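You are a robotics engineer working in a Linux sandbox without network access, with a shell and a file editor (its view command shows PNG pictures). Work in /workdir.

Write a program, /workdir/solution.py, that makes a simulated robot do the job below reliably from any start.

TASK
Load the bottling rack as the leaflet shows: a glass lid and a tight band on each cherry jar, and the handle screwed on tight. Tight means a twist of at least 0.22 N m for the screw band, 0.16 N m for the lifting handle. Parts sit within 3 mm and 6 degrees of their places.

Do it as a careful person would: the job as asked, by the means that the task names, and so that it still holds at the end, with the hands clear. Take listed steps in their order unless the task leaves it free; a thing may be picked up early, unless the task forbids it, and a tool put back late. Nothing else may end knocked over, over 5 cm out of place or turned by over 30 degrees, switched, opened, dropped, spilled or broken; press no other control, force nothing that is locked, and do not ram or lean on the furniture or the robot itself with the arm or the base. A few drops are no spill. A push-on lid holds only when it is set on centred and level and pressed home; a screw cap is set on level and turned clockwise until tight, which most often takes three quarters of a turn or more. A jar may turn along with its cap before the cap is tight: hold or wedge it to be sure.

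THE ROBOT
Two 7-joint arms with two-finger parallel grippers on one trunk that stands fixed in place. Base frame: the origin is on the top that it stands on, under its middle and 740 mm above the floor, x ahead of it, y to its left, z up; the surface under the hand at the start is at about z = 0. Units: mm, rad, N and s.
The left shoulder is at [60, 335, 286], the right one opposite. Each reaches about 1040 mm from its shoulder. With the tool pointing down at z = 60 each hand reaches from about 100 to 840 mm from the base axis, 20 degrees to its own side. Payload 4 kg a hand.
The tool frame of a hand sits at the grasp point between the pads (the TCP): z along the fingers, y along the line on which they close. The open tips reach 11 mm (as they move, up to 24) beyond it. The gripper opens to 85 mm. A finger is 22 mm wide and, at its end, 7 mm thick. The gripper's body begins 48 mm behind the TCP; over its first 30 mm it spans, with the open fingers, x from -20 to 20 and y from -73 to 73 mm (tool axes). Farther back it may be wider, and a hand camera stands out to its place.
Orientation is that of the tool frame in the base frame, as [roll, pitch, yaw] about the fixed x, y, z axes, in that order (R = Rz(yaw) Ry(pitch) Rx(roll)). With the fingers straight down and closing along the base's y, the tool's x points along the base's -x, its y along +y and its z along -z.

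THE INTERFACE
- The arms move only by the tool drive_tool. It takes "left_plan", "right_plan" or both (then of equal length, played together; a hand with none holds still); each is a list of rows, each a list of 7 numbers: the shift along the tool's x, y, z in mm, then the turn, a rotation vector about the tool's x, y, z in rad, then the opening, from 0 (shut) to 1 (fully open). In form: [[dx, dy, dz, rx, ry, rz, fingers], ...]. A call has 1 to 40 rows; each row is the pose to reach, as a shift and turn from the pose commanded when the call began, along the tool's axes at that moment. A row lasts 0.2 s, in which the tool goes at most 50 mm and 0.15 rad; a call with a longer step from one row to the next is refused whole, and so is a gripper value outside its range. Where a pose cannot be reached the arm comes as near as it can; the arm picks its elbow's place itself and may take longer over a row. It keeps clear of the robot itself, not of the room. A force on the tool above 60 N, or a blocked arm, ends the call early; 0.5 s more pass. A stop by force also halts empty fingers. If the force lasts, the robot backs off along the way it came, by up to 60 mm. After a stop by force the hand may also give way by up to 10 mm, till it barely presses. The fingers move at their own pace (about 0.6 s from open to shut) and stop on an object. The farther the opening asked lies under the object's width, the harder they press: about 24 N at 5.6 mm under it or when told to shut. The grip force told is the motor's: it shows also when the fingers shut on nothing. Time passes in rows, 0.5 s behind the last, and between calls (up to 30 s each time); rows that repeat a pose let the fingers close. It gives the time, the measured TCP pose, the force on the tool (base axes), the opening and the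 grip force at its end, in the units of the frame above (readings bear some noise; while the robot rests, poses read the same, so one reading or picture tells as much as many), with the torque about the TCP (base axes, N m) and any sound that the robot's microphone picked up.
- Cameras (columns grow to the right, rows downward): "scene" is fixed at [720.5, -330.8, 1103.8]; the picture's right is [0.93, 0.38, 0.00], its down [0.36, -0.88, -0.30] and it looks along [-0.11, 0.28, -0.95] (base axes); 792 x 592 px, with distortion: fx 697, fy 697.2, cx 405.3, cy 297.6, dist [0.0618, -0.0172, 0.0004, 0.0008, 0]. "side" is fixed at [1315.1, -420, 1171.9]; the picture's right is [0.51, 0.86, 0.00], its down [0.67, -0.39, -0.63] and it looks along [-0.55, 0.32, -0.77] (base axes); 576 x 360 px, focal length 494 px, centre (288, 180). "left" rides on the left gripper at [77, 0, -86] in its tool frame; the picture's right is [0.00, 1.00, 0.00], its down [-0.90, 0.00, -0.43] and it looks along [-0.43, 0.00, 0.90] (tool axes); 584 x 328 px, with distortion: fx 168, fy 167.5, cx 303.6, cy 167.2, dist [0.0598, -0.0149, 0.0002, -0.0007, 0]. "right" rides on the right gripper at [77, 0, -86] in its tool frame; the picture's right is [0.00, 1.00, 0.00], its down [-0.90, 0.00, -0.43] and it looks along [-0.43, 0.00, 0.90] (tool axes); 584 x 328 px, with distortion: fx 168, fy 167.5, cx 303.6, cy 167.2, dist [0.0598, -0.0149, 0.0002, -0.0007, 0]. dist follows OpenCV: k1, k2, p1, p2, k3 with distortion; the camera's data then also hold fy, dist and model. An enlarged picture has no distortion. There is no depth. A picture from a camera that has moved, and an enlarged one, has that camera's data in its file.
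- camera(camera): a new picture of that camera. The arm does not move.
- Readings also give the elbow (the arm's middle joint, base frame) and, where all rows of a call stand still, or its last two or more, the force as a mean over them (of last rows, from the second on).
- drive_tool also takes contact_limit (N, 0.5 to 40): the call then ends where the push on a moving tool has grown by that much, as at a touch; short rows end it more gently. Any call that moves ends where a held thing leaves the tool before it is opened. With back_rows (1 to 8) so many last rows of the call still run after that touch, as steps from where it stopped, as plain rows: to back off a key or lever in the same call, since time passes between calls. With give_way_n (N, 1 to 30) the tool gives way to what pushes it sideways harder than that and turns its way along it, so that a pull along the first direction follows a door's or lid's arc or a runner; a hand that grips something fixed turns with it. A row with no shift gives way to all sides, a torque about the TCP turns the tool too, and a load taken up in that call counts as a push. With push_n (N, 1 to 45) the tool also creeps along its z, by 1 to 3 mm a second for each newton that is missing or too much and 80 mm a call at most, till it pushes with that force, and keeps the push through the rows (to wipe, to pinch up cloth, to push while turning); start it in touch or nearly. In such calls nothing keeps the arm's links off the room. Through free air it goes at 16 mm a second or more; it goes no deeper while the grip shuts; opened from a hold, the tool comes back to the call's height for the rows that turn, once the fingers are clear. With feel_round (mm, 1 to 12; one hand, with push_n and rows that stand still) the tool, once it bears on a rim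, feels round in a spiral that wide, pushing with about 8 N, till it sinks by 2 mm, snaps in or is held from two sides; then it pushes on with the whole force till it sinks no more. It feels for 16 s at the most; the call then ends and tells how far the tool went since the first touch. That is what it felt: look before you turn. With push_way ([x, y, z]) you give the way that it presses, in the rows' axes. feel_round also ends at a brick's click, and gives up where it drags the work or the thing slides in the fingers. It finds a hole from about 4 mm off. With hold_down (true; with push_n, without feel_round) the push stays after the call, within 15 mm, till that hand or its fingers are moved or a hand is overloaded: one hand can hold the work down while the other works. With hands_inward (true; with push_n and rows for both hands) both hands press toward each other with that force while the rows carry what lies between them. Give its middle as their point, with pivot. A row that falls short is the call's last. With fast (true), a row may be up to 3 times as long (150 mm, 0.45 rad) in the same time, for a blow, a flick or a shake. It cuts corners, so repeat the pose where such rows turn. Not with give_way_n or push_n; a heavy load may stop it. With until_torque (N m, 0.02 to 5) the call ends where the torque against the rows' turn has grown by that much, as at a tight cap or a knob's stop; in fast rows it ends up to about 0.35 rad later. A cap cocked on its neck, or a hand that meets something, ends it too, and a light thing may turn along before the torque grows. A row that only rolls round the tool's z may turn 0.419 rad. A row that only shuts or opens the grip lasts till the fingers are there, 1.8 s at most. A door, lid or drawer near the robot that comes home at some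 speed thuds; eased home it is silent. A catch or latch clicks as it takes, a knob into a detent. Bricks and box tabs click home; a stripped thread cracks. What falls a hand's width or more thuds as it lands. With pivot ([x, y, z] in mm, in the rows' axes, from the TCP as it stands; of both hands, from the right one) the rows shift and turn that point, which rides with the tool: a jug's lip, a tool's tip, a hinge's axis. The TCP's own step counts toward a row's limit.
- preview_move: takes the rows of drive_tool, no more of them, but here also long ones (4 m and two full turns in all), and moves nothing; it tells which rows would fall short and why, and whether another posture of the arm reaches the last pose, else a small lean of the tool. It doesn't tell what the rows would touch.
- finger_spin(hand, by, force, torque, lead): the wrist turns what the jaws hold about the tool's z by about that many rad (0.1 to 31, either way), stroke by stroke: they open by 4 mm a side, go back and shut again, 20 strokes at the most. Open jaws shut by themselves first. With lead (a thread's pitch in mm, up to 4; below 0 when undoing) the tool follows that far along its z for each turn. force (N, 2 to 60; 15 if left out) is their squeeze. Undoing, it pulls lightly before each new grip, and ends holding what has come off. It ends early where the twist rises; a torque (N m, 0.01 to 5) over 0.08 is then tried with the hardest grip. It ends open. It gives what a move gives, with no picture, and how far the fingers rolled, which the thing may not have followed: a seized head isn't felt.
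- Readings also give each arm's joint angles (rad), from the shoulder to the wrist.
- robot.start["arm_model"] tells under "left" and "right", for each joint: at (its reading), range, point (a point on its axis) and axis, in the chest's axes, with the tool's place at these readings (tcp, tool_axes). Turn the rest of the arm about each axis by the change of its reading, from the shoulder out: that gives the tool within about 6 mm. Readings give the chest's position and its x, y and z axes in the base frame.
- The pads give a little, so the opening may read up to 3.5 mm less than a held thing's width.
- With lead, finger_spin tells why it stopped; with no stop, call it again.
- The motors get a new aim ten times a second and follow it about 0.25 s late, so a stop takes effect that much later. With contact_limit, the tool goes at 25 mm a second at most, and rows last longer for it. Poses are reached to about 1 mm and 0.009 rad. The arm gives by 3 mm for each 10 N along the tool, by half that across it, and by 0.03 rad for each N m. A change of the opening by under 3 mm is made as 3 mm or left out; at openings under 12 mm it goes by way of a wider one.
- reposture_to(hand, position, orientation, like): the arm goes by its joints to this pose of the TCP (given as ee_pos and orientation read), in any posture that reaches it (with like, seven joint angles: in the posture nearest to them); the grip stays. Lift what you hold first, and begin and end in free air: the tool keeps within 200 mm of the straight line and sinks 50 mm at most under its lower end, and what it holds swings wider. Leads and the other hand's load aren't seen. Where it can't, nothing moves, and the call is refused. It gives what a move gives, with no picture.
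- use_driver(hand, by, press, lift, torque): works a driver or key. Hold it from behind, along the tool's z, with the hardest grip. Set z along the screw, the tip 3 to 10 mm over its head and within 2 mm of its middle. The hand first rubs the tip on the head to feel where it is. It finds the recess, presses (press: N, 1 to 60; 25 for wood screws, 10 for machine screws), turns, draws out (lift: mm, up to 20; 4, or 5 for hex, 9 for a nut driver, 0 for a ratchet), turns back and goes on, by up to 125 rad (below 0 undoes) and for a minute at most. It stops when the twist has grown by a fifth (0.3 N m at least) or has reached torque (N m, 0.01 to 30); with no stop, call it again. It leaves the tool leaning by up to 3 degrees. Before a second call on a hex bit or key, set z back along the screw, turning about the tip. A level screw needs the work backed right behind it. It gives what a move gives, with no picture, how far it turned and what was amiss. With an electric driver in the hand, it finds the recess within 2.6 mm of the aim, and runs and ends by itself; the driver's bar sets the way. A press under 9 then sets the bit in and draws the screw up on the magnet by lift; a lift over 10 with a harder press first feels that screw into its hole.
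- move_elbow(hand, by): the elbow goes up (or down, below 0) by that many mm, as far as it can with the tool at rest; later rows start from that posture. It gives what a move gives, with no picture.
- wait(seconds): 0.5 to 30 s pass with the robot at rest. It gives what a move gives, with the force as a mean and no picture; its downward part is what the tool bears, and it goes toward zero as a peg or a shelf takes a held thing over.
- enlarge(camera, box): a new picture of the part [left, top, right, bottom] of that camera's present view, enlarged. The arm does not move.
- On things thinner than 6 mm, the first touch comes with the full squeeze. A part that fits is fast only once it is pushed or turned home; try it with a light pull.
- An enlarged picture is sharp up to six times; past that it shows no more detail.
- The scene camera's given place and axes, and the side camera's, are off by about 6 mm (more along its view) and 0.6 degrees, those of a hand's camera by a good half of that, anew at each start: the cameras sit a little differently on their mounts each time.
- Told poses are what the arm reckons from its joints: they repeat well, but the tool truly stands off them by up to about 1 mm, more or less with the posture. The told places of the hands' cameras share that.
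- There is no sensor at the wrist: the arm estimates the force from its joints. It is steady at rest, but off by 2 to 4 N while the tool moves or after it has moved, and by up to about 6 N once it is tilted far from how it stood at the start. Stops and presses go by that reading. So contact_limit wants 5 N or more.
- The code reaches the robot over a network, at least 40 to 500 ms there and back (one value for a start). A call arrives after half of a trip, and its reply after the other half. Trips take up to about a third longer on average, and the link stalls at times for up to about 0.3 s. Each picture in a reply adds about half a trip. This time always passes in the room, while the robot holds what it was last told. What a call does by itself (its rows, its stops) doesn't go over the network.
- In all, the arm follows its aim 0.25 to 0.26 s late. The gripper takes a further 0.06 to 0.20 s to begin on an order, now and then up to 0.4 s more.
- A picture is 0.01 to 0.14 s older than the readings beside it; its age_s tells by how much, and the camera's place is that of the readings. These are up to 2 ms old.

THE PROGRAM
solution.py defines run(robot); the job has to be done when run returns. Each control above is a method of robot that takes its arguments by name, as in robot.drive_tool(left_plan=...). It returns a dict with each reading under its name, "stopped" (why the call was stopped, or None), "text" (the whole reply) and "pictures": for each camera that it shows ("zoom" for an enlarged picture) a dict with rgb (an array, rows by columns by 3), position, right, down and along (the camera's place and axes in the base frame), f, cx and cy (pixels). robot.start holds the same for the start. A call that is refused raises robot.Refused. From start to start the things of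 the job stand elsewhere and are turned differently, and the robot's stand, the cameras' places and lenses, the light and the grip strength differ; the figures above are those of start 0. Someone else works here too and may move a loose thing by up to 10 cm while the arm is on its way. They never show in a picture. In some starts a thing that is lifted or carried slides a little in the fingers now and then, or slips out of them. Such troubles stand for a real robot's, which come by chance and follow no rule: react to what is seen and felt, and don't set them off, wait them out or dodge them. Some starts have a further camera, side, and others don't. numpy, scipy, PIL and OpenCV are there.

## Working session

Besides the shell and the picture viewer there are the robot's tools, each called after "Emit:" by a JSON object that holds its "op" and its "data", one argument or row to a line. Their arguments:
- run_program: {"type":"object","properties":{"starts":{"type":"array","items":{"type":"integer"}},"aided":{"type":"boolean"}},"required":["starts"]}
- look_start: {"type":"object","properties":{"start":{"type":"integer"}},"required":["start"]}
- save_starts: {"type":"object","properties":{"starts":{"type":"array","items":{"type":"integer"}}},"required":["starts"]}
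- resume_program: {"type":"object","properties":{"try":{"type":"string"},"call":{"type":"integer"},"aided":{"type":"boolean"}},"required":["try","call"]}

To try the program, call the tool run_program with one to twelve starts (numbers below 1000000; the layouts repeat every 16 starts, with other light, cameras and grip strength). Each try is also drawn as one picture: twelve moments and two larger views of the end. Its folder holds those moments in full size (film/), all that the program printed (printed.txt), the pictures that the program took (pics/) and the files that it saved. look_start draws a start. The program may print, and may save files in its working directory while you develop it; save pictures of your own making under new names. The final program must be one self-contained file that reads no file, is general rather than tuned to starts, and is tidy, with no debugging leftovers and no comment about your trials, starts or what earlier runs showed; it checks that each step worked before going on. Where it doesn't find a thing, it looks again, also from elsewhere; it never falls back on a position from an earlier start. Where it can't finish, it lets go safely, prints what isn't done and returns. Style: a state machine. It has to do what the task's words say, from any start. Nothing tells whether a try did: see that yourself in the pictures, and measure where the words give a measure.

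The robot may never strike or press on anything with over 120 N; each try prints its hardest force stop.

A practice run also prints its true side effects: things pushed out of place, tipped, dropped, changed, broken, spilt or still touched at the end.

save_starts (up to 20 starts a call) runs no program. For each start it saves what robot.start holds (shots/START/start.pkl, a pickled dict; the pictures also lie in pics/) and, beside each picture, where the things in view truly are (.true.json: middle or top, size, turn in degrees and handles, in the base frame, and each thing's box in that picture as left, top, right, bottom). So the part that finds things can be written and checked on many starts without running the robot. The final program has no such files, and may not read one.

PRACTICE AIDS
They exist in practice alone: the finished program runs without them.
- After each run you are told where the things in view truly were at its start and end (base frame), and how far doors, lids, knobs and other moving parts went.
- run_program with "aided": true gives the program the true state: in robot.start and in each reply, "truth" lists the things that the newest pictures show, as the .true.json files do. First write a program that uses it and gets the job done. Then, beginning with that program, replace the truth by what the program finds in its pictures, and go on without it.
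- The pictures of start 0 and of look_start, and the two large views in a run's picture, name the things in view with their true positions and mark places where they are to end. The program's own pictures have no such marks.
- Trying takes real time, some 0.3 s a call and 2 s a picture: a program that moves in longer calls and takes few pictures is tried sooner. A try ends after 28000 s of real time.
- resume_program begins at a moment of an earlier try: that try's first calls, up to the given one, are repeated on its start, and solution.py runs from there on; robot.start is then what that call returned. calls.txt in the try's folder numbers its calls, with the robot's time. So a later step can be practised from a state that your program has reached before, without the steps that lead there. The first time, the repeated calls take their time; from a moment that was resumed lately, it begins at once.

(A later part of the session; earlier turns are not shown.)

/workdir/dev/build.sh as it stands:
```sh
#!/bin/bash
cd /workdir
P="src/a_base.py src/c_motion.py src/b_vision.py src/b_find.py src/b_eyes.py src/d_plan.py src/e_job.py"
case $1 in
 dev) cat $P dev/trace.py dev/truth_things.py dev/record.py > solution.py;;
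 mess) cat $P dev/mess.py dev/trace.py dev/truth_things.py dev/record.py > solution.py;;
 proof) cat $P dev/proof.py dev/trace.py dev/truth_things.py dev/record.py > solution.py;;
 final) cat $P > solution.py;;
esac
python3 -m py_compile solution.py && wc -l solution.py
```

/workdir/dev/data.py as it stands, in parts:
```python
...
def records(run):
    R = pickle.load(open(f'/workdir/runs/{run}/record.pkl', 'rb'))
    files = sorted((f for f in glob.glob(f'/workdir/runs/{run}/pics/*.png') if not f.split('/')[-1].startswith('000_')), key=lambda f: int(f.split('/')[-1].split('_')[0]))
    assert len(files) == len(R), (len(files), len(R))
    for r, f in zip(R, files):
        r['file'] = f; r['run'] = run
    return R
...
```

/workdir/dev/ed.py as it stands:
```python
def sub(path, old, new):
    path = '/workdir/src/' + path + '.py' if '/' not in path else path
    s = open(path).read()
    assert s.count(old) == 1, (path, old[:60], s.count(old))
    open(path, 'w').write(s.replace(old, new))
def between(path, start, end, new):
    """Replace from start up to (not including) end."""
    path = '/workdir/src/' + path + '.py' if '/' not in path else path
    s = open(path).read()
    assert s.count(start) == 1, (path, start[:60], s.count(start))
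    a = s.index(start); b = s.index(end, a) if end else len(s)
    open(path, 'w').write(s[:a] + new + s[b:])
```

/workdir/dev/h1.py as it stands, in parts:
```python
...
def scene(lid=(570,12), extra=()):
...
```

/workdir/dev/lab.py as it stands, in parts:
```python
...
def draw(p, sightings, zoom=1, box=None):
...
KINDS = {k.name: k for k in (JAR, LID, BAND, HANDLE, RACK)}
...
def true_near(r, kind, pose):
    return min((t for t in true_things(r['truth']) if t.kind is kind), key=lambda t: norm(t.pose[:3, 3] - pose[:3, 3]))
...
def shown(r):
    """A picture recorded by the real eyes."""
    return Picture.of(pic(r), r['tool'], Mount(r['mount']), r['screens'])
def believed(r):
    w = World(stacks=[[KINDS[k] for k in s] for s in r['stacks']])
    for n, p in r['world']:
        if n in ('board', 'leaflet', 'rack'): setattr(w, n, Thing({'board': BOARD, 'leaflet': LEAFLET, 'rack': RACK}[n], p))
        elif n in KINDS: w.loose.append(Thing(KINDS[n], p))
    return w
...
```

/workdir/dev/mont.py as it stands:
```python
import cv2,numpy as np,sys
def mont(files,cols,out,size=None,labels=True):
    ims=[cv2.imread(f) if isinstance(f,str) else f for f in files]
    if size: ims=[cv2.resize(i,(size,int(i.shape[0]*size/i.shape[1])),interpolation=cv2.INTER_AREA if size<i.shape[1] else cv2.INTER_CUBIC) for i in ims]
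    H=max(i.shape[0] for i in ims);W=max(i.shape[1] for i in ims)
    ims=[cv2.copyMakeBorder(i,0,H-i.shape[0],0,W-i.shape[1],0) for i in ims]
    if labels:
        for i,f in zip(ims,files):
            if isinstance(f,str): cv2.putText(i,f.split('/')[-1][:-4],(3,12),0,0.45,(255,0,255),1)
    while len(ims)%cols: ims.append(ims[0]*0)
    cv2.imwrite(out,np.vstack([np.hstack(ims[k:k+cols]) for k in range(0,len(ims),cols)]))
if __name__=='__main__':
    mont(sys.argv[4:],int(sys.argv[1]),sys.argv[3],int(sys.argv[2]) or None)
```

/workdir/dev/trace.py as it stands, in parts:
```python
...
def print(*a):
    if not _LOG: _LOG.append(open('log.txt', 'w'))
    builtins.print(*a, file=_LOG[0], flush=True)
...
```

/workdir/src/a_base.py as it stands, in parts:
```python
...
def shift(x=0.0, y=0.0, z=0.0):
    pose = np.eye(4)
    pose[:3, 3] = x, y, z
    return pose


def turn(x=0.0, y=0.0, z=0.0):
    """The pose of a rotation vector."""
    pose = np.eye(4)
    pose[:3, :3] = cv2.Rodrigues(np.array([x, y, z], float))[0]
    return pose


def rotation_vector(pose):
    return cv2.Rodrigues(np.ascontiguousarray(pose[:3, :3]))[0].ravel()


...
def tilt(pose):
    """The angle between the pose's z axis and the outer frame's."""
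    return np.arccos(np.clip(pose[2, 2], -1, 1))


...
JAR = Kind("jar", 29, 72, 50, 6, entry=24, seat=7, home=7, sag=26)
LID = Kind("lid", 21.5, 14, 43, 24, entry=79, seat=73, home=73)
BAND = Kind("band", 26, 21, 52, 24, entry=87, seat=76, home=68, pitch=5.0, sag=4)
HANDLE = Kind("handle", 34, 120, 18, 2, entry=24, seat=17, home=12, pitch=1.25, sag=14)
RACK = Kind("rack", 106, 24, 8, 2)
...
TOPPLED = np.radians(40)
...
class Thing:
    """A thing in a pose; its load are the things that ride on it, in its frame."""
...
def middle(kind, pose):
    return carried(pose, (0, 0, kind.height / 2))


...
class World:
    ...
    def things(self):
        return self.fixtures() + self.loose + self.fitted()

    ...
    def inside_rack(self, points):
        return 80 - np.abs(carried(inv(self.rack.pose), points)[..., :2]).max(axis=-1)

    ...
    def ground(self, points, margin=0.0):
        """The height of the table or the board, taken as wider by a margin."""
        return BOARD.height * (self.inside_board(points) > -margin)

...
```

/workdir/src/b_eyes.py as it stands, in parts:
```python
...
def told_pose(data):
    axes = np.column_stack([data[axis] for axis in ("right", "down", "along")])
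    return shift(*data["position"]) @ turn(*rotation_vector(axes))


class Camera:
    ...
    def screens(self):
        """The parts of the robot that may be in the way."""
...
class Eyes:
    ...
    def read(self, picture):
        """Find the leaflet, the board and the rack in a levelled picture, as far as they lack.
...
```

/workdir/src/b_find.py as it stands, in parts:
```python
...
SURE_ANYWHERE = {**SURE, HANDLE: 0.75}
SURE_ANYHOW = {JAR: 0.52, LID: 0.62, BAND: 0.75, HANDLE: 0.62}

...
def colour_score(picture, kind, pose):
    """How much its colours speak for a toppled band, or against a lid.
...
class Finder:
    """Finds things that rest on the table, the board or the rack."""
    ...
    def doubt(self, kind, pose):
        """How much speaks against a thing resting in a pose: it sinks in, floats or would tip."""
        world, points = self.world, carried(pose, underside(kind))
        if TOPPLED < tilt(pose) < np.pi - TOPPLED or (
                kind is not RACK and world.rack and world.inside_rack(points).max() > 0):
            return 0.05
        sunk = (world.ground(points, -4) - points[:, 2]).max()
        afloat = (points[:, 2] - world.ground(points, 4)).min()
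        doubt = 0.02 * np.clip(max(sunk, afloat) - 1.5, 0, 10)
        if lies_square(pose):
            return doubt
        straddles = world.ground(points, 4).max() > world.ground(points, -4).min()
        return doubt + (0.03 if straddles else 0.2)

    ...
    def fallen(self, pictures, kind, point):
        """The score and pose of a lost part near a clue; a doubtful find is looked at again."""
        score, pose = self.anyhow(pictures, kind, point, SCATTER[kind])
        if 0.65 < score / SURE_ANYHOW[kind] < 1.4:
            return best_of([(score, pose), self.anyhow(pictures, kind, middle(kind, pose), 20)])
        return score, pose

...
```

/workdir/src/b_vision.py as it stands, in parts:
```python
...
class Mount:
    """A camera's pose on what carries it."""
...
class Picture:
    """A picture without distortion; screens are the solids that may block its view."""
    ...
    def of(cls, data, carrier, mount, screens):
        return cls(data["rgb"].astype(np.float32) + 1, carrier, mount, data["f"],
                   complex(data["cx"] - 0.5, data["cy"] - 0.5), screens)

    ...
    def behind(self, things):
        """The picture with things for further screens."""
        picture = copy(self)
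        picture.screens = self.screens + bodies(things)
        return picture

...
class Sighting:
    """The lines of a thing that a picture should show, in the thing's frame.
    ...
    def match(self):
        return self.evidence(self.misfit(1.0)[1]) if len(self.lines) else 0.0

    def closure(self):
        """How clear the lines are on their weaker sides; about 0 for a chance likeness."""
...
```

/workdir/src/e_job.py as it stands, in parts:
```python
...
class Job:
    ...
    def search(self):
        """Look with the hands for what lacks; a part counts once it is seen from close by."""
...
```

View /tmp/v208.png

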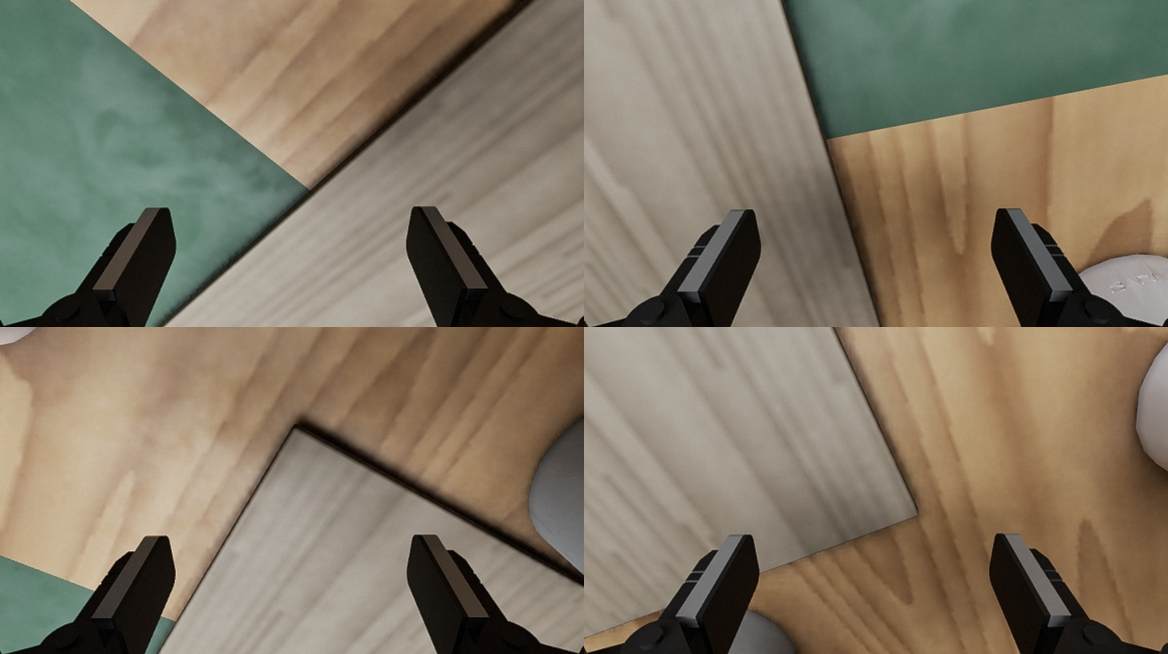

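```bash
cd /workdir && cat > dev/h3.py <<'E'
exec(open('/workdir/dev/h1.py').read().split("if __name__")[0])
import json, glob
job = scene(); w = job.world; lid = w.loose.pop(0); F = job.eyes.finder
M = shift(77, 0, -86); M[:3, :3] = np.array([[0, 1, 0], [-.9, 0, -.43], [-.43, 0, .9]]).T; M = shift(77, 0, -86) @ turn(*rotation_vector(M))
def load(n):
    d = json.load(open(f'/workdir/runs/030_start208/pics/{n:03d}_zoom.json')); d['rgb'] = cv2.imread(f'/workdir/runs/030_start208/pics/{n:03d}_zoom.png')[:, :, ::-1]
    tool = told_pose(d) @ inv(M)
    return Picture.of(d, shift(), Mount(told_pose(d)), screens(tool, 85)), d
if __name__ == '__main__':
    for f in sorted(glob.glob('/workdir/runs/030_start208/pics/*_zoom.json')):
        n = int(f[-13:-10]); d = json.load(open(f)); p = np.array(d['position'])
        if not 100 < n < 290: continue
        r = np.array(d['along']) + np.array(d['right']) * (292 - d['cx']) / d['f'] + np.array(d['down']) * (164 - d['cy']) / d['f']
        print(n, 'S' if p[2] > 1000 else '%.0f,%.0f' % tuple((p + r * (17 - p[2]) / r[2])[:2]), end=' | ')
    print()
    ims = []
    for a, b, pt in ((456, 459, (87, -153, 17.)), (421, 424, (572, 10, 17.))):
        pics = [load(a)[0], load(b)[0]]
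        s, pose = F.fallen(pics, LID, np.array(pt)); print(a, s, middle(LID, pose), np.degrees(tilt(pose)))
        for p in pics:
            S = Sighting(p.behind(w.things()), Thing(LID, pose)); print('   match %.2f closure %.2f colour %.2f n %d' % (S.match(), S.closure(), colour_score(p, LID, pose), len(S.lines)))
            ims.append(draw(p, [S]))
    cv2.imwrite('/tmp/v208.png', np.vstack([np.hstack(ims[:2]), np.hstack(ims[2:])]))
E
OMP_NUM_THREADS=1 python3 dev/h3.py; grep -n "^class Sighting" -A75 src/b_vision.py
```

```text
103 425,-45 | 107 224,-83 | 109 222,-83 | 115 308,-0 | 116 384,-1 | 118 330,-1 | 119 386,-0 | 125 370,-1 | 128 121,-71 | 130 121,-69 | 136 348,-16 | 137 386,-85 | 139 358,-37 | 140 386,-85 | 146 378,-71 | 149 507,104 | 151 508,103 | 157 404,1 | 158 447,-0 | 163 435,-0 | 167 688,89 | 169 690,88 | 174 406,-86 | 175 448,-86 | 181 435,-86 | 184 669,13 | 186 669,12 | 191 S | 192 S | 193 S | 194 S | 195 S | 196 S | 197 S | 198 S | 199 S | 203 572,9 | 206 573,13 | 210 674,10 | 213 668,13 | 217 427,-40 | 220 431,-48 | 227 207,-191 | 230 208,-191 | 237 586,-458 | 240 587,-447 | 247 88,-153 | 250 85,-153 | 256 480,-178 | 259 478,-183 | 261 477,-185 | 267 565,-123 | 272 569,-129 | 275 569,-129 | 277 570,-129 | 282 360,-33 | 283 379,-68 | 289 373,-58 | 
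456 0.6060128688420938 [ 141.17 -160.69  -19.15] 99.35918896127792
   match 0.37 closure 0.38 colour -0.00 n 258
   match 0.30 closure 0.27 colour -0.00 n 209
421 0.4329744012326028 [573.08  13.74  16.97] 0.42324197871509206
   match 0.34 closure 0.49 colour -0.00 n 105
   match 0.04 closure 0.00 colour -0.00 n 22
363:class Sighting:
364-    """The lines of a thing that a picture should show, in the thing's frame.
365-
366-    Lines that lie within the blur (in pixels) of each other share their weight."""
367-
368-    def __init__(self, picture, thing, blur=1.0, sparse=1.0):
369-        self.picture, self.thing = picture, thing
370-        eye, spacing = carried(inv(thing.pose), picture.eye), SPACING[thing.kind] * sparse
371-        lines = lines_of(thing, eye, spacing)
372-        self.lines = lines[picture.shows(carried(thing.pose, lines[:, 0]))]
373-        pixels, ways = (values.astype(np.complex64) for values in picture.lines(self.ends))
374-        gaps = (pixels - pixels[:, None]) * np.conj(ways[:, None])
375-        stride = np.float32(spacing * picture.scale(self.ends[:, :1]))
376-        overlap = (np.maximum(1 - np.abs(gaps.real) / stride, 0)
377-                   * np.maximum(1 - np.abs(gaps.imag) / np.float32(3 * blur), 0)
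378-                   * np.maximum((ways ** 2 * np.conj(ways[:, None]) ** 2).real, 0))
379-        self.weights = sparse / np.maximum(overlap.sum(axis=1), 1)
380-
381-    @property
382-    def ends(self):
383-        return carried(self.thing.pose, self.lines)
384-
385-    def misfit(self, reach):
386-        """For each line: how far off its edge runs, how clear that is, and how the offset
387-        changes with a shift of the line."""
388-        picture, ends = self.picture, self.ends
389-        pixels, ways = picture.lines(ends)
390-        offsets, clearness = picture.nearest_edges(pixels, ways, reach)
391-        normals, rays = 1j * ways, (pixels - picture.centre) / picture.focal
392-        slopes = np.c_[normals.real, normals.imag, -(normals * np.conj(rays)).real]
393-        return offsets, clearness, slopes @ picture.pose[:3, :3].T * picture.scale(ends[:, :1])
394-
395-    def evidence(self, clearness):
396-        """About 1 where a whole thing stands out clearly."""
397-        return clearness @ self.weights / np.sqrt(200 * max(self.weights.sum(), 60))
398-
399-    def match(self):
400-        return self.evidence(self.misfit(1.0)[1]) if len(self.lines) else 0.0
401-
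402-    def closure(self):
403-        """How clear the lines are on their weaker sides; about 0 for a chance likeness."""
404-        if len(self.lines) < 24:
405-            return 0.0
406-        clearness = self.misfit(1.0)[1]
407-        sides = sectors(self.picture.lines(self.ends)[0], 8)
408-        return np.mean(sorted(clearness[side].mean() for side in sides)[:3])
409-
410-
411-@dataclass
412-class Freedom:
413-    """How far a fit may shift and turn a thing or a mount, in a frame that rides with it."""
414-    target: object
415-    spread: tuple
416-    frame: np.ndarray = field(default_factory=shift)
417-
418-
419-def adjust(sightings, freedoms, reach):
420-    """Move things and cameras till the things' lines lie on edges within so many pixels."""
421-    starts = [freedom.target.pose for freedom in freedoms]
422-    spread = np.concatenate([freedom.spread for freedom in freedoms])
423-    moved = np.zeros(len(spread))
424-    for reach in np.r_[np.geomspace(max(reach, 1.5), 1, 8), 1, 1]:
425-        matrix, pull = np.eye(len(spread)), -moved
426-        for sighting in (sighting for sighting in sightings if len(sighting.lines)):
427-            offsets, clearness, slopes = sighting.misfit(reach)
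428-            points = sighting.ends[:, 0]
429-            columns = []
430-            for freedom in freedoms:
431-                own = freedom.target is sighting.thing
432-                sign = own - (freedom.target is sighting.picture.mount)
433-                frame = (sighting.thing if own else sighting.picture).pose @ freedom.frame
434-                columns += [sign * slopes @ frame[:3, :3],
435-                            sign * np.cross(points - frame[:3, 3], slopes) @ frame[:3, :3]]
436-            jacobian = np.hstack(columns) * spread
437-            weights = 0.5 * sighting.weights * clearness / (reach ** 2 + offsets ** 2)
438-            matrix = matrix + jacobian.T * weights @ jacobian
```

```bash
cd /workdir && python3 - <<'E'
import glob,re,numpy as np
from collections import defaultdict
T=defaultdict(list);Fa=defaultdict(list)
for d in sorted(glob.glob('runs/02[3-7]_start*')):
    for l in open(d+'/log.txt'):
        m=re.search(r"~ examine #(\d+) (\w+) at .*?: \['([\d.-]+)'\] err \[(.*?)\] tilt (\d+)/(\d+)",l)
        if m:
            e=np.linalg.norm([float(x) for x in m[4].split()]); s=float(m[3])
            (T if e<6 else Fa)[m[2]].append((s,int(m[5])))
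for k in T:
    print(k,'true ',len(T[k]),' '.join('%.2f/%d'%x for x in sorted(T[k])[:14]))
    print(k,'false',len(Fa[k]),' '.join('%.2f/%d'%x for x in sorted(Fa[k])[::-1][:14]))
E
ls -la dev/g*.py dev/cases.pkl; cat dev/g5.py | head -40; sed -n 50,80p dev/lab.py; cat dev/data.py
```

```text
lid true  27 0.71/0 0.78/35 0.83/34 0.89/177 0.90/0 0.94/35 0.96/36 0.99/42 1.00/0 1.00/37 1.00/37 1.01/37 1.01/42 1.04/37
lid false 7 0.65/9 0.63/16 0.58/9 0.56/97 0.44/105 0.32/100 0.24/110
handle true  42 0.59/72 0.60/71 0.61/71 0.66/74 0.70/75 0.72/5 0.73/75 0.76/7 0.81/94 0.83/81 0.86/81 0.90/0 0.91/81 0.92/0
handle false 8 0.89/91 0.88/20 0.88/1 0.87/91 0.87/91 0.87/23 0.80/87 0.64/72
band true  23 0.29/160 1.05/90 1.09/179 1.10/90 1.10/179 1.11/177 1.13/0 1.14/177 1.16/90 1.18/1 1.18/2 1.18/90 1.26/1 1.27/1
band false 48 0.75/177 0.69/25 0.68/173 0.66/8 0.62/90 0.59/89 0.57/90 0.53/89 0.51/90 0.51/90 0.50/90 0.50/90 0.49/93 0.49/93
jar true  31 0.61/92 0.63/92 0.64/92 0.65/92 0.66/90 0.67/90 0.68/90 0.68/90 0.75/89 0.83/91 0.96/1 0.98/31 1.05/0 1.07/0
jar false 2 0.50/114 0.42/6
-rw-r--r-- 1 agent agent 5642 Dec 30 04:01 dev/cases.pkl
-rw-r--r-- 1 agent agent  986 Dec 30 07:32 dev/g1.py
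-rw-r--r-- 1 agent agent  713 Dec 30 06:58 dev/g2.py
-rw-r--r-- 1 agent agent 1171 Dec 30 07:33 dev/g3.py
-rw-r--r-- 1 agent agent 1583 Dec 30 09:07 dev/g4.py
-rw-r--r-- 1 agent agent  879 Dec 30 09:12 dev/g5.py
"""The handle in the hand, on recorded pictures."""
exec(open('/workdir/dev/lab.py').read())
import glob
ims=[]
for run in sorted(d.split('/')[-1] for d in glob.glob('/workdir/runs/0[12]*') if int(d.split('/')[-1][:3])>=18)[int(sys.argv[1])::2]:
    for i,r in [(i,r) for i,r in enumerate(records(run)) if r['tag']=='held' and r['kind']=='handle'][:2]:
        p=shown(r); t=true_near(r,HANDLE,r['guess']); t0=time.time()
        s,q=find_in_hand(p,HANDLE,r['tool'],inv(r['guess'])@r['tool'])
        e=(q-t.pose)[:3,3]; 
        print(run[1:3],run[9:],i,'%.2f'%s,'foot',e.round(1),'tilt %.0f/%.0f'%(np.degrees(tilt(q)),np.degrees(tilt(t.pose))),'%.1fs'%(time.time()-t0),'!'*int(norm(e[:2])>2.5),flush=True)
        if norm(e[:2])>2.5 or tilt(t.pose)>.06: cv2.imwrite(f'/tmp/h_{run[9:]}_{i}.png',label(cv2.resize(draw(p,[Sighting(p,Thing(HANDLE,q))],1),(584,328)),f'{run} {i}'))
    w = World()
    for t in start_truth(run):
        if t.kind in (BOARD, LEAFLET, RACK): setattr(w, t.kind.name, t)
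    return w
def error(kind, true, pose):
    d = middle(kind, pose) - middle(kind, true); h = 0 if kind in (LID, BAND) else np.degrees(wrapped(heading(pose) - heading(true), TAU / kind.sides))
    return np.r_[d, np.degrees(tilt(inv(true) @ pose)), h]
import json
def shot(s, cam='scene'):
    """An undistorted start picture with the true things of that start."""
    st = pickle.load(open(f'/workdir/shots/{s}/start.pkl', 'rb')); d = st['pictures'].get(cam)
    th = {}
    for c in st['pictures']:
        for t in json.load(open(f'/workdir/shots/{s}/pics/000_{c}.true.json'))['things']: th[(t['name'], tuple(t['centre']))] = t
    return st, (undist(d) if d else None), true_things(list(th.values()))
def undist(d):
    rgb = d['rgb']
    if 'dist' in d: rgb = cv2.undistort(rgb, np.array([[d['f'], 0, d['cx'] - .5], [0, d['f'], d['cy'] - .5], [0, 0, 1]]), np.array(d['dist']))
    return dict(d, rgb=rgb)

def told(data):
    axes = np.column_stack([data[axis] for axis in ("right", "down", "along")])
    return shift(*data["position"]) @ turn(*rotation_vector(axes))
def scene_pic(d): return Picture.of(d, shift(), Mount(told(d)), [])
def panorama(run, which=0):
    R = records(run); k = [i for i, r in enumerate(R) if r['tag'] == 'survey'][which]
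    return Picture.levelled([scene_pic(undist(pic(r))) for r in R[k:k + 7]], 2 / 3), R[k]
def show(im, path='/tmp/m.png'): cv2.imwrite(path, im[..., ::-1].clip(0, 255).astype(np.uint8) if im.ndim == 3 else (im / im.max() * 255).clip(0, 255).astype(np.uint8))
def arm_screens(st):
    import types
    L = Link(types.SimpleNamespace(start=st))
"""Access to the recorded pictures."""
import pickle, glob, json, cv2, numpy as np
def records(run):
    R = pickle.load(open(f'/workdir/runs/{run}/record.pkl', 'rb'))
    files = sorted((f for f in glob.glob(f'/workdir/runs/{run}/pics/*.png') if not f.split('/')[-1].startswith('000_')), key=lambda f: int(f.split('/')[-1].split('_')[0]))
    assert len(files) == len(R), (len(files), len(R))
    for r, f in zip(R, files):
        r['file'] = f; r['run'] = run
    return R
def pic(r):
    return dict(r['pic'], rgb=cv2.imread(r['file'])[:, :, ::-1].copy())
RUNS = ['012_start%d' % s for s in (0, 3, 4, 5, 8, 9, 11, 15)]
```

```bash
cd /workdir && python3 - <<'E'
exec(open('dev/ed.py').read())
between('b_find', '''        if TOPPLED < tilt(pose) < np.pi - TOPPLED or (
''', '''        doubt = 0.02 * np.clip(max(sunk, afloat) - 1.5, 0, 10)
''', '''        on_rack = kind is not RACK and world.rack and world.inside_rack(points).max() > 0
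        sunk = (world.ground(points, -4) - points[:, 2]).max()
        afloat = 0 if on_rack else (points[:, 2] - world.ground(points, 4)).min()
        if on_rack or TOPPLED < tilt(pose) < np.pi - TOPPLED:
            return 0.05 + 0.02 * np.clip(max(sunk, afloat) - 5, 0, 15)
''')
sub('b_find', 'SURE_ANYHOW = {JAR: 0.52, LID: 0.62, BAND: 0.75, HANDLE: 0.62}', 'SURE_ANYHOW = {JAR: 0.52, LID: 0.67, BAND: 0.8, HANDLE: 0.62}')
E
cat dev/g4.py; sed -n 80,120p dev/lab.py; OMP_NUM_THREADS=1 python3 dev/h3.py | tail -6
```

```text
"""Calibration on recorded views, with the mount set off at random."""
exec(open('/workdir/dev/lab.py').read())
import glob
def old(F,P,rack):
    w=F.world; mount=P[0].mount; m0=mount.pose
    rack.pose=F.near(P[len(P)//2],rack,22)[1]; leaning=not w.is_flat(rack.pose)
    fr=[Freedom(mount,(4,4,5,.005,.005,.0004),inv(m0)@shift(*m0[:3,3])),Freedom(rack,(10,10,.01,.05,.05,.1) if leaning else LEVEL)]
    for reach in (12,3,2):
        rack.pose=w.settled(rack.pose,leaning); S=[Sighting(p,rack) for p in P]; adjust(S,fr,reach)
    return min(s.match() for s in S)
runs=sorted(d.split('/')[-1] for d in glob.glob('/workdir/runs/02[23]*'))[int(sys.argv[1])::2]
rng=np.random.default_rng(int(sys.argv[1]))
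for run in runs:
    R=records(run); groups=[list(g) for k,g in itertools.groupby(range(len(R)),lambda i:(R[i]['tag'],R[i]['cam'])) if k[0]=='calib'][:3]
    for g in groups:
        g=g[:4]; w=believed(R[g[0]]); F=Finder(w); true=[t for t in true_things(R[g[-1]]['truth']) if t.kind is RACK][0]; out=''
        mount=Mount(); P=[replace(shown(R[i]),mount=mount).behind(w.loose) for i in g]
        for off in (np.zeros(3),rng.normal(size=3)*(4,4,7)):
            for f in (old,Finder.rack_and_mount)[int(sys.argv[2]):]:
                mount.pose=R[g[0]]['mount']@shift(*off); rack=Thing(RACK,w.rack.pose,w.load()); m=f(F,P,rack); e=error(RACK,true.pose,rack.pose)
                out+=' %.2f/%.1f%s'%(m,norm(e[:3]),'!' if m<.7 or norm(e[:3])>2.5 else ' ')
            out+=' |'
        print(run[9:].ljust(3),R[g[0]]['cam'][0],len(g),len(w.load()),out,off.round(),flush=True)
    L = Link(types.SimpleNamespace(start=st))
    return [planes(s) for h in ('left', 'right') for s in Arm(L, h).solids()]
def shown(r):
    """A picture recorded by the real eyes."""
    return Picture.of(pic(r), r['tool'], Mount(r['mount']), r['screens'])
def believed(r):
    w = World(stacks=[[KINDS[k] for k in s] for s in r['stacks']])
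    for n, p in r['world']:
        if n in ('board', 'leaflet', 'rack'): setattr(w, n, Thing({'board': BOARD, 'leaflet': LEAFLET, 'rack': RACK}[n], p))
        elif n in KINDS: w.loose.append(Thing(KINDS[n], p))
    return w
def overviews(run):
    R = [r for r in records(run) if r['tag'] in ('survey', 'search')]
    for k in range(0, len(R) - 8, 9): yield Picture.levelled([shown(r) for r in R[k:k + 9]], 2 / 3), R[k]
def bare_eyes(w):
    e = Eyes.__new__(Eyes); e.world, e.finder, e.rack_seen = w, Finder(w), False; return e
456 0.361516378068107 [  93.1  -170.74   19.54] 81.01870979873678
   match 0.32 closure 0.26 colour -0.00 n 256
   match 0.32 closure 0.15 colour -0.00 n 257
421 0.4329744012326028 [573.08  13.74  16.97] 0.42324197871509206
   match 0.34 closure 0.49 colour -0.00 n 105
   match 0.04 closure 0.00 colour -0.00 n 22
```

```bash
cd /workdir && cat > dev/h4.py <<'E'
"""Re-runs the recogniser on the recorded examinations."""
exec(open('/workdir/dev/lab.py').read())
import glob, re
runs = sorted(d.split('/')[-1] for d in glob.glob('/workdir/runs/02[5-7]*'))[int(sys.argv[1])::2]
for run in runs:
    try: R = records(run)
    except Exception as e: continue
    n = 0
    for l in open(f'/workdir/runs/{run}/log.txt'):
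        m = re.search(r"~ examine #(\d+) (\w+) at .*?: \['([\d.-]+)'\] err \[(.*?)\] tilt (\d+)/(\d+)", l)
        if not m or int(m[5]) < 40 and float(m[3]) > .8 or float(m[3]) < .5: continue
        n += 1
        if n > 4: break
        i, kind = int(m[1]), KINDS[m[2]]
        w = believed(R[i]); s, pose = Finder(w).fallen([shown(R[i]), shown(R[i + 1])], kind, R[i]['centre'])
        t = true_near(R[i + 1], kind, pose) if any(x['name'].endswith(kind.name) for x in R[i + 1]['truth']) else None
        print(run[1:3], run[9:], i, kind.name, 'was %s e%.0f' % (m[3], norm([float(x) for x in m[4].split()])), 'now %.2f' % s,
              'e%.0f' % norm(middle(kind, pose) - middle(kind, t.pose)) if t else '-', 't%.0f' % np.degrees(tilt(pose)), flush=True)
E
export OMP_NUM_THREADS=1; (timeout 560 python3 dev/h4.py 0 > /tmp/h4a 2>&1 &  timeout 560 python3 dev/h4.py 1 > /tmp/h4b 2>&1; wait); cat /tmp/h4a /tmp/h4b | sort -k4,4 -s | paste - -
```

```text
25 103 91 band was 0.50 e81 now 0.49 e82 t90	25 103 185 band was 0.50 e258 now 0.50 e258 t90
25 103 258 band was 0.51 e294 now 0.49 e292 t90	25 103 326 band was 0.59 e298 now 0.52 e299 t90
26 102 89 band was 1.11 e4 now 1.29 e4 t177	26 102 129 band was 1.10 e2 now 1.28 e2 t179
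26 102 140 band was 1.14 e1 now 1.32 e1 t177	26 102 151 band was 1.09 e2 now 1.27 e2 t179
26 105 145 band was 1.05 e1 now 1.19 e1 t90	26 105 198 band was 0.62 e12 now 0.79 e11 t91
26 105 200 band was 1.10 e1 now 1.28 e1 t90	26 105 211 band was 0.57 e16 now 0.61 e16 t90
26 96 167 band was 0.69 e12 now 0.61 e57 t96	26 96 180 band was 0.68 e61 now 0.18 e61 t75
26 96 191 band was 0.66 e63 now 0.58 e73 t75	25 96 127 handle was 0.83 e2 now 0.83 e2 t81
25 96 138 handle was 0.92 e1 now 0.92 e1 t80	25 96 149 handle was 0.86 e1 now 0.86 e1 t81
25 96 160 handle was 0.91 e2 now 0.91 e2 t81	25 99 191 handle was 0.66 e1 now 0.66 e1 t74
25 99 202 handle was 0.61 e3 now 0.61 e3 t71	25 107 41 jar was 0.83 e2 now 0.83 e2 t91
25 111 38 jar was 0.75 e0 now 0.75 e0 t89	25 100 75 lid was 0.71 e1 now 0.71 e1 t0
26 96 90 lid was 0.89 e1 now 0.89 e1 t177	25 109 98 lid was 0.63 e87 now 0.28 e63 t70
25 109 100 lid was 0.58 e69 now 0.30 e69 t71	25 109 106 lid was 0.56 e277 now 0.45 e307 t85
25 109 178 lid was 0.65 e65 now 1.20 e1 t42	
```

```bash
cd /workdir && awk 'length>100{print FILENAME": "FNR}' src/*.py; dev/build.sh dev
```

```text
2762 solution.py
```

Emit:
{"op": "run_program", "data": {
  "starts": [208,378,225,259,327,361],
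  "aided": true
}}

```text
start 208: the program ran to its end; ended at 921 s after 485 calls; force stops 0; side effects: none; picture: runs/031_start208/film.png
truly, at the start (base frame, mm): bottling rack middle [430.0, -44.0, 22.0], turned 0.0 degrees; cherry jar middle [107.0, 71.0, 46.0], turned 56.0 degrees; glass seal lid middle [509.0, 102.0, 17.0], turned 84.0 degrees; cherry jar middle [399.0, 88.0, 46.0], turned 8.0 degrees; glass seal lid middle [476.0, -176.0, 14.0], turned 173.0 degrees; cherry jar middle [130.0, -84.0, 46.0], turned 0.0 degrees; glass seal lid middle [691.0, 86.0, 17.0], turned 85.0 degrees; cherry jar middle [240.0, -84.0, 46.0], turned 0.0 degrees; glass seal lid middle [670.0, 10.0, 17.0], turned 4.0 degrees; screw band middle [668.0, -119.0, 21.0], turned 0.0 degrees; screw band middle [799.0, 99.0, 20.0], turned 155.0 degrees; screw band middle [806.0, -9.0, 19.0], turned 99.0 degrees; screw band middle [756.0, -119.0, 21.0], turned 0.0 degrees; lifting handle middle [580.0, 71.0, 70.0], turned 0.0 degrees; bottling board middle [430.0, -24.0, 11.0], turned 0.0 degrees; bottling rack leaflet middle [773.0, 260.0, 133.0], turned 0.0 degrees
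truly, at the end (base frame, mm): bottling rack middle [430.0, -44.0, 22.0], turned 0.0 degrees; cherry jar middle [473.0, 0.0, 53.0], turned 61.0 degrees; glass seal lid middle [473.0, 0.0, 90.0], turned 80.0 degrees; cherry jar middle [473.0, -87.0, 53.0], turned -2.0 degrees; glass seal lid middle [387.0, -86.0, 90.0], turned -159.0 degrees; cherry jar middle [387.0, -1.0, 53.0], turned 0.0 degrees; glass seal lid middle [472.0, -86.0, 90.0], turned 87.0 degrees; cherry jar middle [386.0, -86.0, 53.0], turned 0.0 degrees; glass seal lid middle [387.0, 0.0, 90.0], turned 14.0 degrees; screw band middle [473.0, -87.0, 88.0], turned 169.0 degrees; screw band middle [387.0, -1.0, 88.0], turned -12.0 degrees; screw band middle [386.0, -86.0, 88.0], turned -65.0 degrees; screw band middle [473.0, 0.0, 88.0], turned 155.0 degrees; lifting handle middle [430.0, -44.0, 82.0], turned 0.0 degrees
The rack is loaded.

start 378: the program ran to its end; ended at 809 s after 442 calls; force stops 0; side effects: none; picture: runs/031_start378/film.png
truly, at the start (base frame, mm): bottling rack middle [430.0, -44.0, 22.0], turned 0.0 degrees; cherry jar middle [149.0, 95.0, 46.0], turned 159.0 degrees; glass seal lid middle [313.0, 87.0, 17.0], turned 110.0 degrees; cherry jar middle [266.0, 9.0, 46.0], turned -25.0 degrees; glass seal lid middle [467.0, -166.0, 17.0], turned 154.0 degrees; cherry jar middle [130.0, -84.0, 46.0], turned 0.0 degrees; glass seal lid middle [691.0, 99.0, 17.0], turned 107.0 degrees; cherry jar middle [240.0, -84.0, 46.0], turned 0.0 degrees; glass seal lid middle [668.0, -24.0, 17.0], turned 0.0 degrees; screw band middle [668.0, -119.0, 21.0], turned 0.0 degrees; screw band middle [756.0, 71.0, 21.0], turned 0.0 degrees; screw band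 middle [756.0, -24.0, 21.0], turned 0.0 degrees; screw band middle [756.0, -119.0, 21.0], turned 0.0 degrees; lifting handle middle [580.0, 71.0, 70.0], turned 0.0 degrees; bottling board middle [430.0, -24.0, 11.0], turned 0.0 degrees
truly, at the end (base frame, mm): bottling rack middle [430.0, -44.0, 22.0], turned 0.0 degrees; cherry jar middle [387.0, -87.0, 53.0], turned 118.0 degrees; glass seal lid middle [388.0, -1.0, 90.0], turned 123.0 degrees; cherry jar middle [472.0, -87.0, 53.0], turned -1.0 degrees; glass seal lid middle [472.0, -87.0, 90.0], turned 153.0 degrees; cherry jar middle [387.0, 0.0, 53.0], turned 0.0 degrees; glass seal lid middle [386.0, -87.0, 90.0], turned 113.0 degrees; cherry jar middle [472.0, -1.0, 53.0], turned -1.0 degrees; glass seal lid middle [472.0, -2.0, 90.0], turned 17.0 degrees; screw band middle [472.0, -87.0, 88.0], turned 154.0 degrees; screw band middle [387.0, 0.0, 88.0], turned 167.0 degrees; screw band middle [472.0, -1.0, 88.0], turned 171.0 degrees; screw band middle [387.0, -87.0, 88.0], turned -169.0 degrees; lifting handle middle [430.0, -44.0, 82.0], turned 0.0 degrees
The rack is loaded.

start 225: the program ran to its end; ended at 946 s after 516 calls; force stops 0; side effects: none; picture: runs/031_start225/film.png
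truly, at the start (base frame, mm): bottling rack middle [430.0, -44.0, 22.0], turned 0.0 degrees; cherry jar middle [147.0, 97.0, 46.0], turned -3.0 degrees; glass seal lid middle [486.0, 144.0, 7.0], turned 38.0 degrees; cherry jar middle [296.0, 97.0, 46.0], turned -167.0 degrees; glass seal lid middle [580.0, -119.0, 17.0], turned 0.0 degrees; cherry jar middle [130.0, -84.0, 46.0], turned 0.0 degrees; glass seal lid middle [686.0, 65.0, 17.0], turned 45.0 degrees; cherry jar middle [240.0, -84.0, 46.0], turned 0.0 degrees; glass seal lid middle [681.0, -13.0, 17.0], turned -145.0 degrees; screw band middle [668.0, -119.0, 21.0], turned 0.0 degrees; screw band middle [796.0, 49.0, 21.0], turned -167.0 degrees; screw band middle [820.0, -44.0, 16.0], turned 27.0 degrees; screw band middle [824.0, -172.0, 15.0], turned 44.0 degrees; lifting handle middle [580.0, 71.0, 70.0], turned 0.0 degrees; bottling board middle [430.0, -24.0, 11.0], turned 0.0 degrees
truly, at the end (base frame, mm): bottling rack middle [430.0, -44.0, 22.0], turned 0.0 degrees; cherry jar middle [472.0, -1.0, 53.0], turned 0.0 degrees; glass seal lid middle [472.0, 0.0, 90.0], turned 50.0 degrees; cherry jar middle [473.0, -86.0, 53.0], turned 179.0 degrees; glass seal lid middle [473.0, -86.0, 90.0], turned 1.0 degrees; cherry jar middle [387.0, -87.0, 53.0], turned 0.0 degrees; glass seal lid middle [386.0, -87.0, 90.0], turned 42.0 degrees; cherry jar middle [387.0, -1.0, 53.0], turned 1.0 degrees; glass seal lid middle [388.0, -1.0, 90.0], turned -145.0 degrees; screw band middle [473.0, -86.0, 88.0], turned 152.0 degrees; screw band middle [472.0, -1.0, 88.0], turned 27.0 degrees; screw band middle [387.0, -87.0, 88.0], turned -179.0 degrees; screw band middle [387.0, -1.0, 88.0], turned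 -133.0 degrees; lifting handle middle [430.0, -44.0, 82.0], turned 0.0 degrees
The rack is loaded.

start 259: the program ran to its end; ended at 1044 s after 502 calls; force stops 0; side effects: none; picture: runs/031_start259/film.png
truly, at the start (base frame, mm): bottling rack middle [401.0, -10.0, 22.0], turned -123.0 degrees; cherry jar middle [189.0, 118.0, 46.0], turned 70.0 degrees; glass seal lid middle [563.0, 126.0, 15.0], turned -173.0 degrees; cherry jar middle [240.0, 36.0, 46.0], turned 0.0 degrees; glass seal lid middle [571.0, -68.0, 17.0], turned 171.0 degrees; cherry jar middle [130.0, -84.0, 46.0], turned 0.0 degrees; glass seal lid middle [668.0, 71.0, 17.0], turned 0.0 degrees; cherry jar middle [240.0, -84.0, 46.0], turned 0.0 degrees; glass seal lid middle [668.0, -24.0, 17.0], turned 0.0 degrees; screw band middle [668.0, -119.0, 21.0], turned 0.0 degrees; screw band middle [737.0, 94.0, 21.0], turned 155.0 degrees; screw band middle [777.0, -1.0, 21.0], turned 71.0 degrees; screw band middle [826.0, -148.0, 15.0], turned 119.0 degrees; lifting handle middle [580.0, 71.0, 70.0], turned 0.0 degrees; bottling board middle [430.0, -24.0, 11.0], turned 0.0 degrees; bottling rack leaflet middle [829.0, 257.0, 133.0], turned 1.0 degrees
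truly, at the end (base frame, mm): bottling rack middle [401.0, -10.0, 22.0], turned -123.0 degrees; cherry jar middle [341.0, -22.0, 53.0], turned 57.0 degrees; glass seal lid middle [389.0, 51.0, 90.0], turned -128.0 degrees; cherry jar middle [414.0, -68.0, 53.0], turned -3.0 degrees; glass seal lid middle [461.0, 3.0, 90.0], turned -173.0 degrees; cherry jar middle [389.0, 50.0, 53.0], turned -2.0 degrees; glass seal lid middle [342.0, -23.0, 90.0], turned 8.0 degrees; cherry jar middle [461.0, 3.0, 53.0], turned -3.0 degrees; glass seal lid middle [414.0, -69.0, 90.0], turned 0.0 degrees; screw band middle [461.0, 3.0, 88.0], turned 166.0 degrees; screw band middle [414.0, -68.0, 88.0], turned -22.0 degrees; screw band middle [389.0, 50.0, 88.0], turned -101.0 degrees; screw band middle [341.0, -22.0, 88.0], turned -54.0 degrees; lifting handle middle [401.0, -10.0, 82.0], turned 57.0 degrees
The rack is loaded.

start 327: the program ran to its end; ended at 1052 s after 516 calls; force stops 0; side effects: none; picture: runs/031_start327/film.png
truly, at the start (base frame, mm): bottling rack middle [416.0, 31.0, 22.0], turned -87.0 degrees; cherry jar middle [177.0, 153.0, 40.0], turned 157.0 degrees; glass seal lid middle [555.0, -45.0, 17.0], turned 109.0 degrees; cherry jar middle [271.0, 56.0, 46.0], turned 68.0 degrees; glass seal lid middle [490.0, -186.0, 9.0], turned -141.0 degrees; cherry jar middle [130.0, -84.0, 46.0], turned 0.0 degrees; glass seal lid middle [678.0, 32.0, 17.0], turned -177.0 degrees; cherry jar middle [240.0, -84.0, 46.0], turned 0.0 degrees; glass seal lid middle [668.0, -24.0, 17.0], turned 0.0 degrees; screw band middle [668.0, -119.0, 21.0], turned 0.0 degrees; screw band middle [782.0, 76.0, 21.0], turned 155.0 degrees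; screw band middle [755.0, -44.0, 21.0], turned -176.0 degrees; screw band middle [855.0, -129.0, 11.0], turned 113.0 degrees; lifting handle middle [580.0, 71.0, 70.0], turned 0.0 degrees; bottling board middle [430.0, -24.0, 11.0], turned 0.0 degrees
truly, at the end (base frame, mm): bottling rack middle [416.0, 31.0, 22.0], turned -87.0 degrees; cherry jar middle [456.0, 76.0, 53.0], turned 153.0 degrees; glass seal lid middle [460.0, -9.0, 90.0], turned 104.0 degrees; cherry jar middle [460.0, -9.0, 53.0], turned 94.0 degrees; glass seal lid middle [371.0, 73.0, 90.0], turned -161.0 degrees; cherry jar middle [375.0, -13.0, 53.0], turned -29.0 degrees; glass seal lid middle [456.0, 77.0, 90.0], turned -175.0 degrees; cherry jar middle [371.0, 73.0, 53.0], turned -27.0 degrees; glass seal lid middle [375.0, -13.0, 90.0], turned 15.0 degrees; screw band middle [460.0, -9.0, 88.0], turned 180.0 degrees; screw band middle [375.0, -13.0, 88.0], turned -39.0 degrees; screw band middle [456.0, 76.0, 88.0], turned 5.0 degrees; screw band middle [371.0, 73.0, 88.0], turned -54.0 degrees; lifting handle middle [416.0, 31.0, 82.0], turned 93.0 degrees
The rack is loaded.

start 361: the program ran to its end; ended at 950 s after 456 calls; force stops 0; side effects: none; picture: runs/031_start361/film.png
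truly, at the start (base frame, mm): bottling rack middle [430.0, -44.0, 22.0], turned 0.0 degrees; cherry jar middle [130.0, 36.0, 46.0], turned 0.0 degrees; glass seal lid middle [458.0, 89.0, 17.0], turned -154.0 degrees; cherry jar middle [209.0, 135.0, 43.0], turned -148.0 degrees; glass seal lid middle [580.0, -119.0, 17.0], turned 0.0 degrees; cherry jar middle [130.0, -84.0, 46.0], turned 0.0 degrees; glass seal lid middle [684.0, 113.0, 17.0], turned -20.0 degrees; cherry jar middle [240.0, -84.0, 46.0], turned 0.0 degrees; glass seal lid middle [677.0, -35.0, 17.0], turned 160.0 degrees; screw band middle [668.0, -119.0, 21.0], turned 0.0 degrees; screw band middle [756.0, 71.0, 21.0], turned 0.0 degrees; screw band middle [772.0, -25.0, 21.0], turned -103.0 degrees; screw band middle [829.0, -117.0, 11.0], turned 0.0 degrees; lifting handle middle [580.0, 71.0, 70.0], turned 0.0 degrees; bottling board middle [430.0, -24.0, 11.0], turned 0.0 degrees
truly, at the end (base frame, mm): bottling rack middle [430.0, -44.0, 22.0], turned 0.0 degrees; cherry jar middle [387.0, -1.0, 53.0], turned 0.0 degrees; glass seal lid middle [473.0, -1.0, 90.0], turned -169.0 degrees; cherry jar middle [387.0, -86.0, 53.0], turned -120.0 degrees; glass seal lid middle [473.0, -87.0, 90.0], turned -1.0 degrees; cherry jar middle [473.0, -87.0, 53.0], turned 2.0 degrees; glass seal lid middle [386.0, -86.0, 90.0], turned -1.0 degrees; cherry jar middle [473.0, -1.0, 53.0], turned 0.0 degrees; glass seal lid middle [387.0, -1.0, 90.0], turned 167.0 degrees; screw band middle [473.0, -87.0, 88.0], turned -169.0 degrees; screw band middle [387.0, -1.0, 88.0], turned 158.0 degrees; screw band middle [473.0, -1.0, 88.0], turned 57.0 degrees; screw band middle [387.0, -86.0, 88.0],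 turned 175.0 degrees; lifting handle middle [430.0, -44.0, 82.0], turned 0.0 degrees
The rack is loaded.
```

```bash
cd /workdir && python3 dev/sum.py 031 10; grep -h "tighten z 14" runs/031_*/log.txt | cut -c1-70; echo; grep -h "~ placed" runs/031_start378/log.txt | sed -n 5,8p; grep -h "~ placed" runs/0{24,27,29,31}_*/log.txt | awk '{print $5}' | sort -n | head -12 | tr '\n' ' '; grep -n "def is_open" -B16 src/b_find.py | head -3
```

```text
== start208 [911 + moves 17 staged 4 examined 1 | The rack is loaded.
  43 approach: the jar is not where it was
  47 ~ examine #41 jar at [270 -20 46.]: ['1.27'] err [-0 0.7 0.3] tilt 0/0 yaw 0.3 missing 0
  77 the jar stands +3 mm from its seat
== start225 [937 + moves 19 staged 4 examined 2 | The rack is loaded.
  91 carry:  row 8 (left hand): the held thing left the tool
  95 ~ examine #62 lid at [544 -101 25.]: ['1.14'] err [-1.1 0.5 -1 ] tilt 0/0 yaw 0.0 missing 0
  212 ~ look #103 band 1.77 moved 2.6 tilt 10 err [-1.2 1.2 -2.8] tilt 10/12 yaw 0.0
  227 | drive_tool heard: thud
  231 carry:  row 14 (right hand): the held thing left the tool
  235 ~ examine #118 band at [622 31 20.]: ['1.21'] err [0.2 -1 -0 ] tilt 1/0 yaw 0.0 missing 0
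== start259 [1032  moves 18 staged 5 examined 1 | The rack is loaded.
  3 ~ search #9 stacks [0, 0, 0, 0, 0] loose j j j j h b b b b13 l l l rack [393.1 -1 10 ] 57 board [421.5 -15.3]
  4 ~ search #18 stacks [0, 0, 0, 0, 0] loose j j j j h b b b b13 l l l rack [393.1 -1 10 ] 57 board [421.5 -15.3]
  6 ~ examine #31 lid at [563 136 15.]: ['1.14'] err [0.4 -0.4 -1.2] tilt 37/37 yaw 0.0 missing 0
  67 the jar stands +4 mm from its seat
  98 [352 +0 cpu 1.6] choose right lid at [563 121 8.] tilt 37 -> None [566 6 10.] pitch 30 cost 7.5
  200 ~ look #111 band 1.73 moved 3.5 tilt 2 err [-0.2 0.8 -2.9] tilt 2/0 yaw 0.0
== start327 [1042  moves 20 staged 6 examined 1 | The rack is loaded.
  268 carry:  row 3 (right hand): the held thing left the tool
  273 ~ examine #122 handle at [609 -51 25.]: ['0.79'] err [1.3 0.8 -0.5] tilt 90/90 yaw 0.0 missing 0
  276 [855 +0 cpu 1.2] choose right handle at [579 57 18.] tilt 90 -> None [579 21 10.] pitch 30 cost 6.8
  282 ~ held #126 0.26 slid [5 -2.9 -4.1] 3 err [2.7 -2.1 -5.3] tilt 3/0 yaw -0.4
== start361 [943 + moves 17 staged 4 examined 1 | The rack is loaded.
  5 ~ examine #13 handle at [576 63 70.]: ['1.03'] err [-0.2 1 0.2] tilt 0/0 yaw -0.0 missing 0
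  86 ~ held #53 0.65 slid [0.1 -0.1 -4.6] 0 err [0.2 -0.4 -1.1] tilt 0/0 yaw 0.0
  182 ~ look #87 band 1.80 moved 1.6 tilt 0 err [-0 -0.4 -2.9] tilt 0/0 yaw 0.0
== start378 [803 + moves 16 staged 3 examined 0 | The rack is loaded.
  143 ~ look #72 band 1.52 moved 4.5 tilt 2 err [-1.6 -0.7 -3.3] tilt 2/0 yaw 0.0
[903 +5 cpu 0.0] tighten z 143.8 w 18.9 F [-0.  1.  1.] Tz 0.49 q [ 0.
[927 +7 cpu 0.0] tighten z 144.0 w 17.9 F [-1.  2. -0.] Tz 0.52 q [ 0.
[1023 +5 cpu 0.0] tighten z 143.9 w 17.9 F [ 2. -6.  1.] Tz 0.73 q [ 1
[1034 +5 cpu 0.0] tighten z 143.0 w 18.1 F [1. 1. 1.] Tz 0.66 q [ 1.3 
[935 +5 cpu 0.0] tighten z 144.2 w 18.1 F [2. 0. 0.] Tz 0.73 q [ 0.3  
[793 +7 cpu 0.0] tighten z 143.9 w 18.0 F [ 1. -1. -0.] Tz 0.77 q [ 0.

    ~ placed #51 True 0.65 err [-0.6  0.1 -0.4] tilt 0/0 yaw 0.0
    ~ placed #56 True 0.55 err [-0.9  0.1  0.7] tilt 1/0 yaw 0.0
    ~ placed #61 True 0.75 err [-0.6 -0.9 -0.5] tilt 0/0 yaw 0.0
    ~ placed #66 True 1.18 err [ 0.2 -0.2 -0.4] tilt 1/0 yaw 0.0
0.51 0.55 0.60 0.64 0.65 0.66 0.66 0.67 0.68 0.68 0.69 0.69 331-            adjust(sightings, freedoms, reach)
332-        return min(sighting.match() for sighting in sightings)
333-
```

```bash
cd /workdir && dev/build.sh final && cp solution.py dev/final_v2.py && diff dev/final_v1.py solution.py | grep -c '^[<>]'
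```

```text
2619 solution.py
52
```

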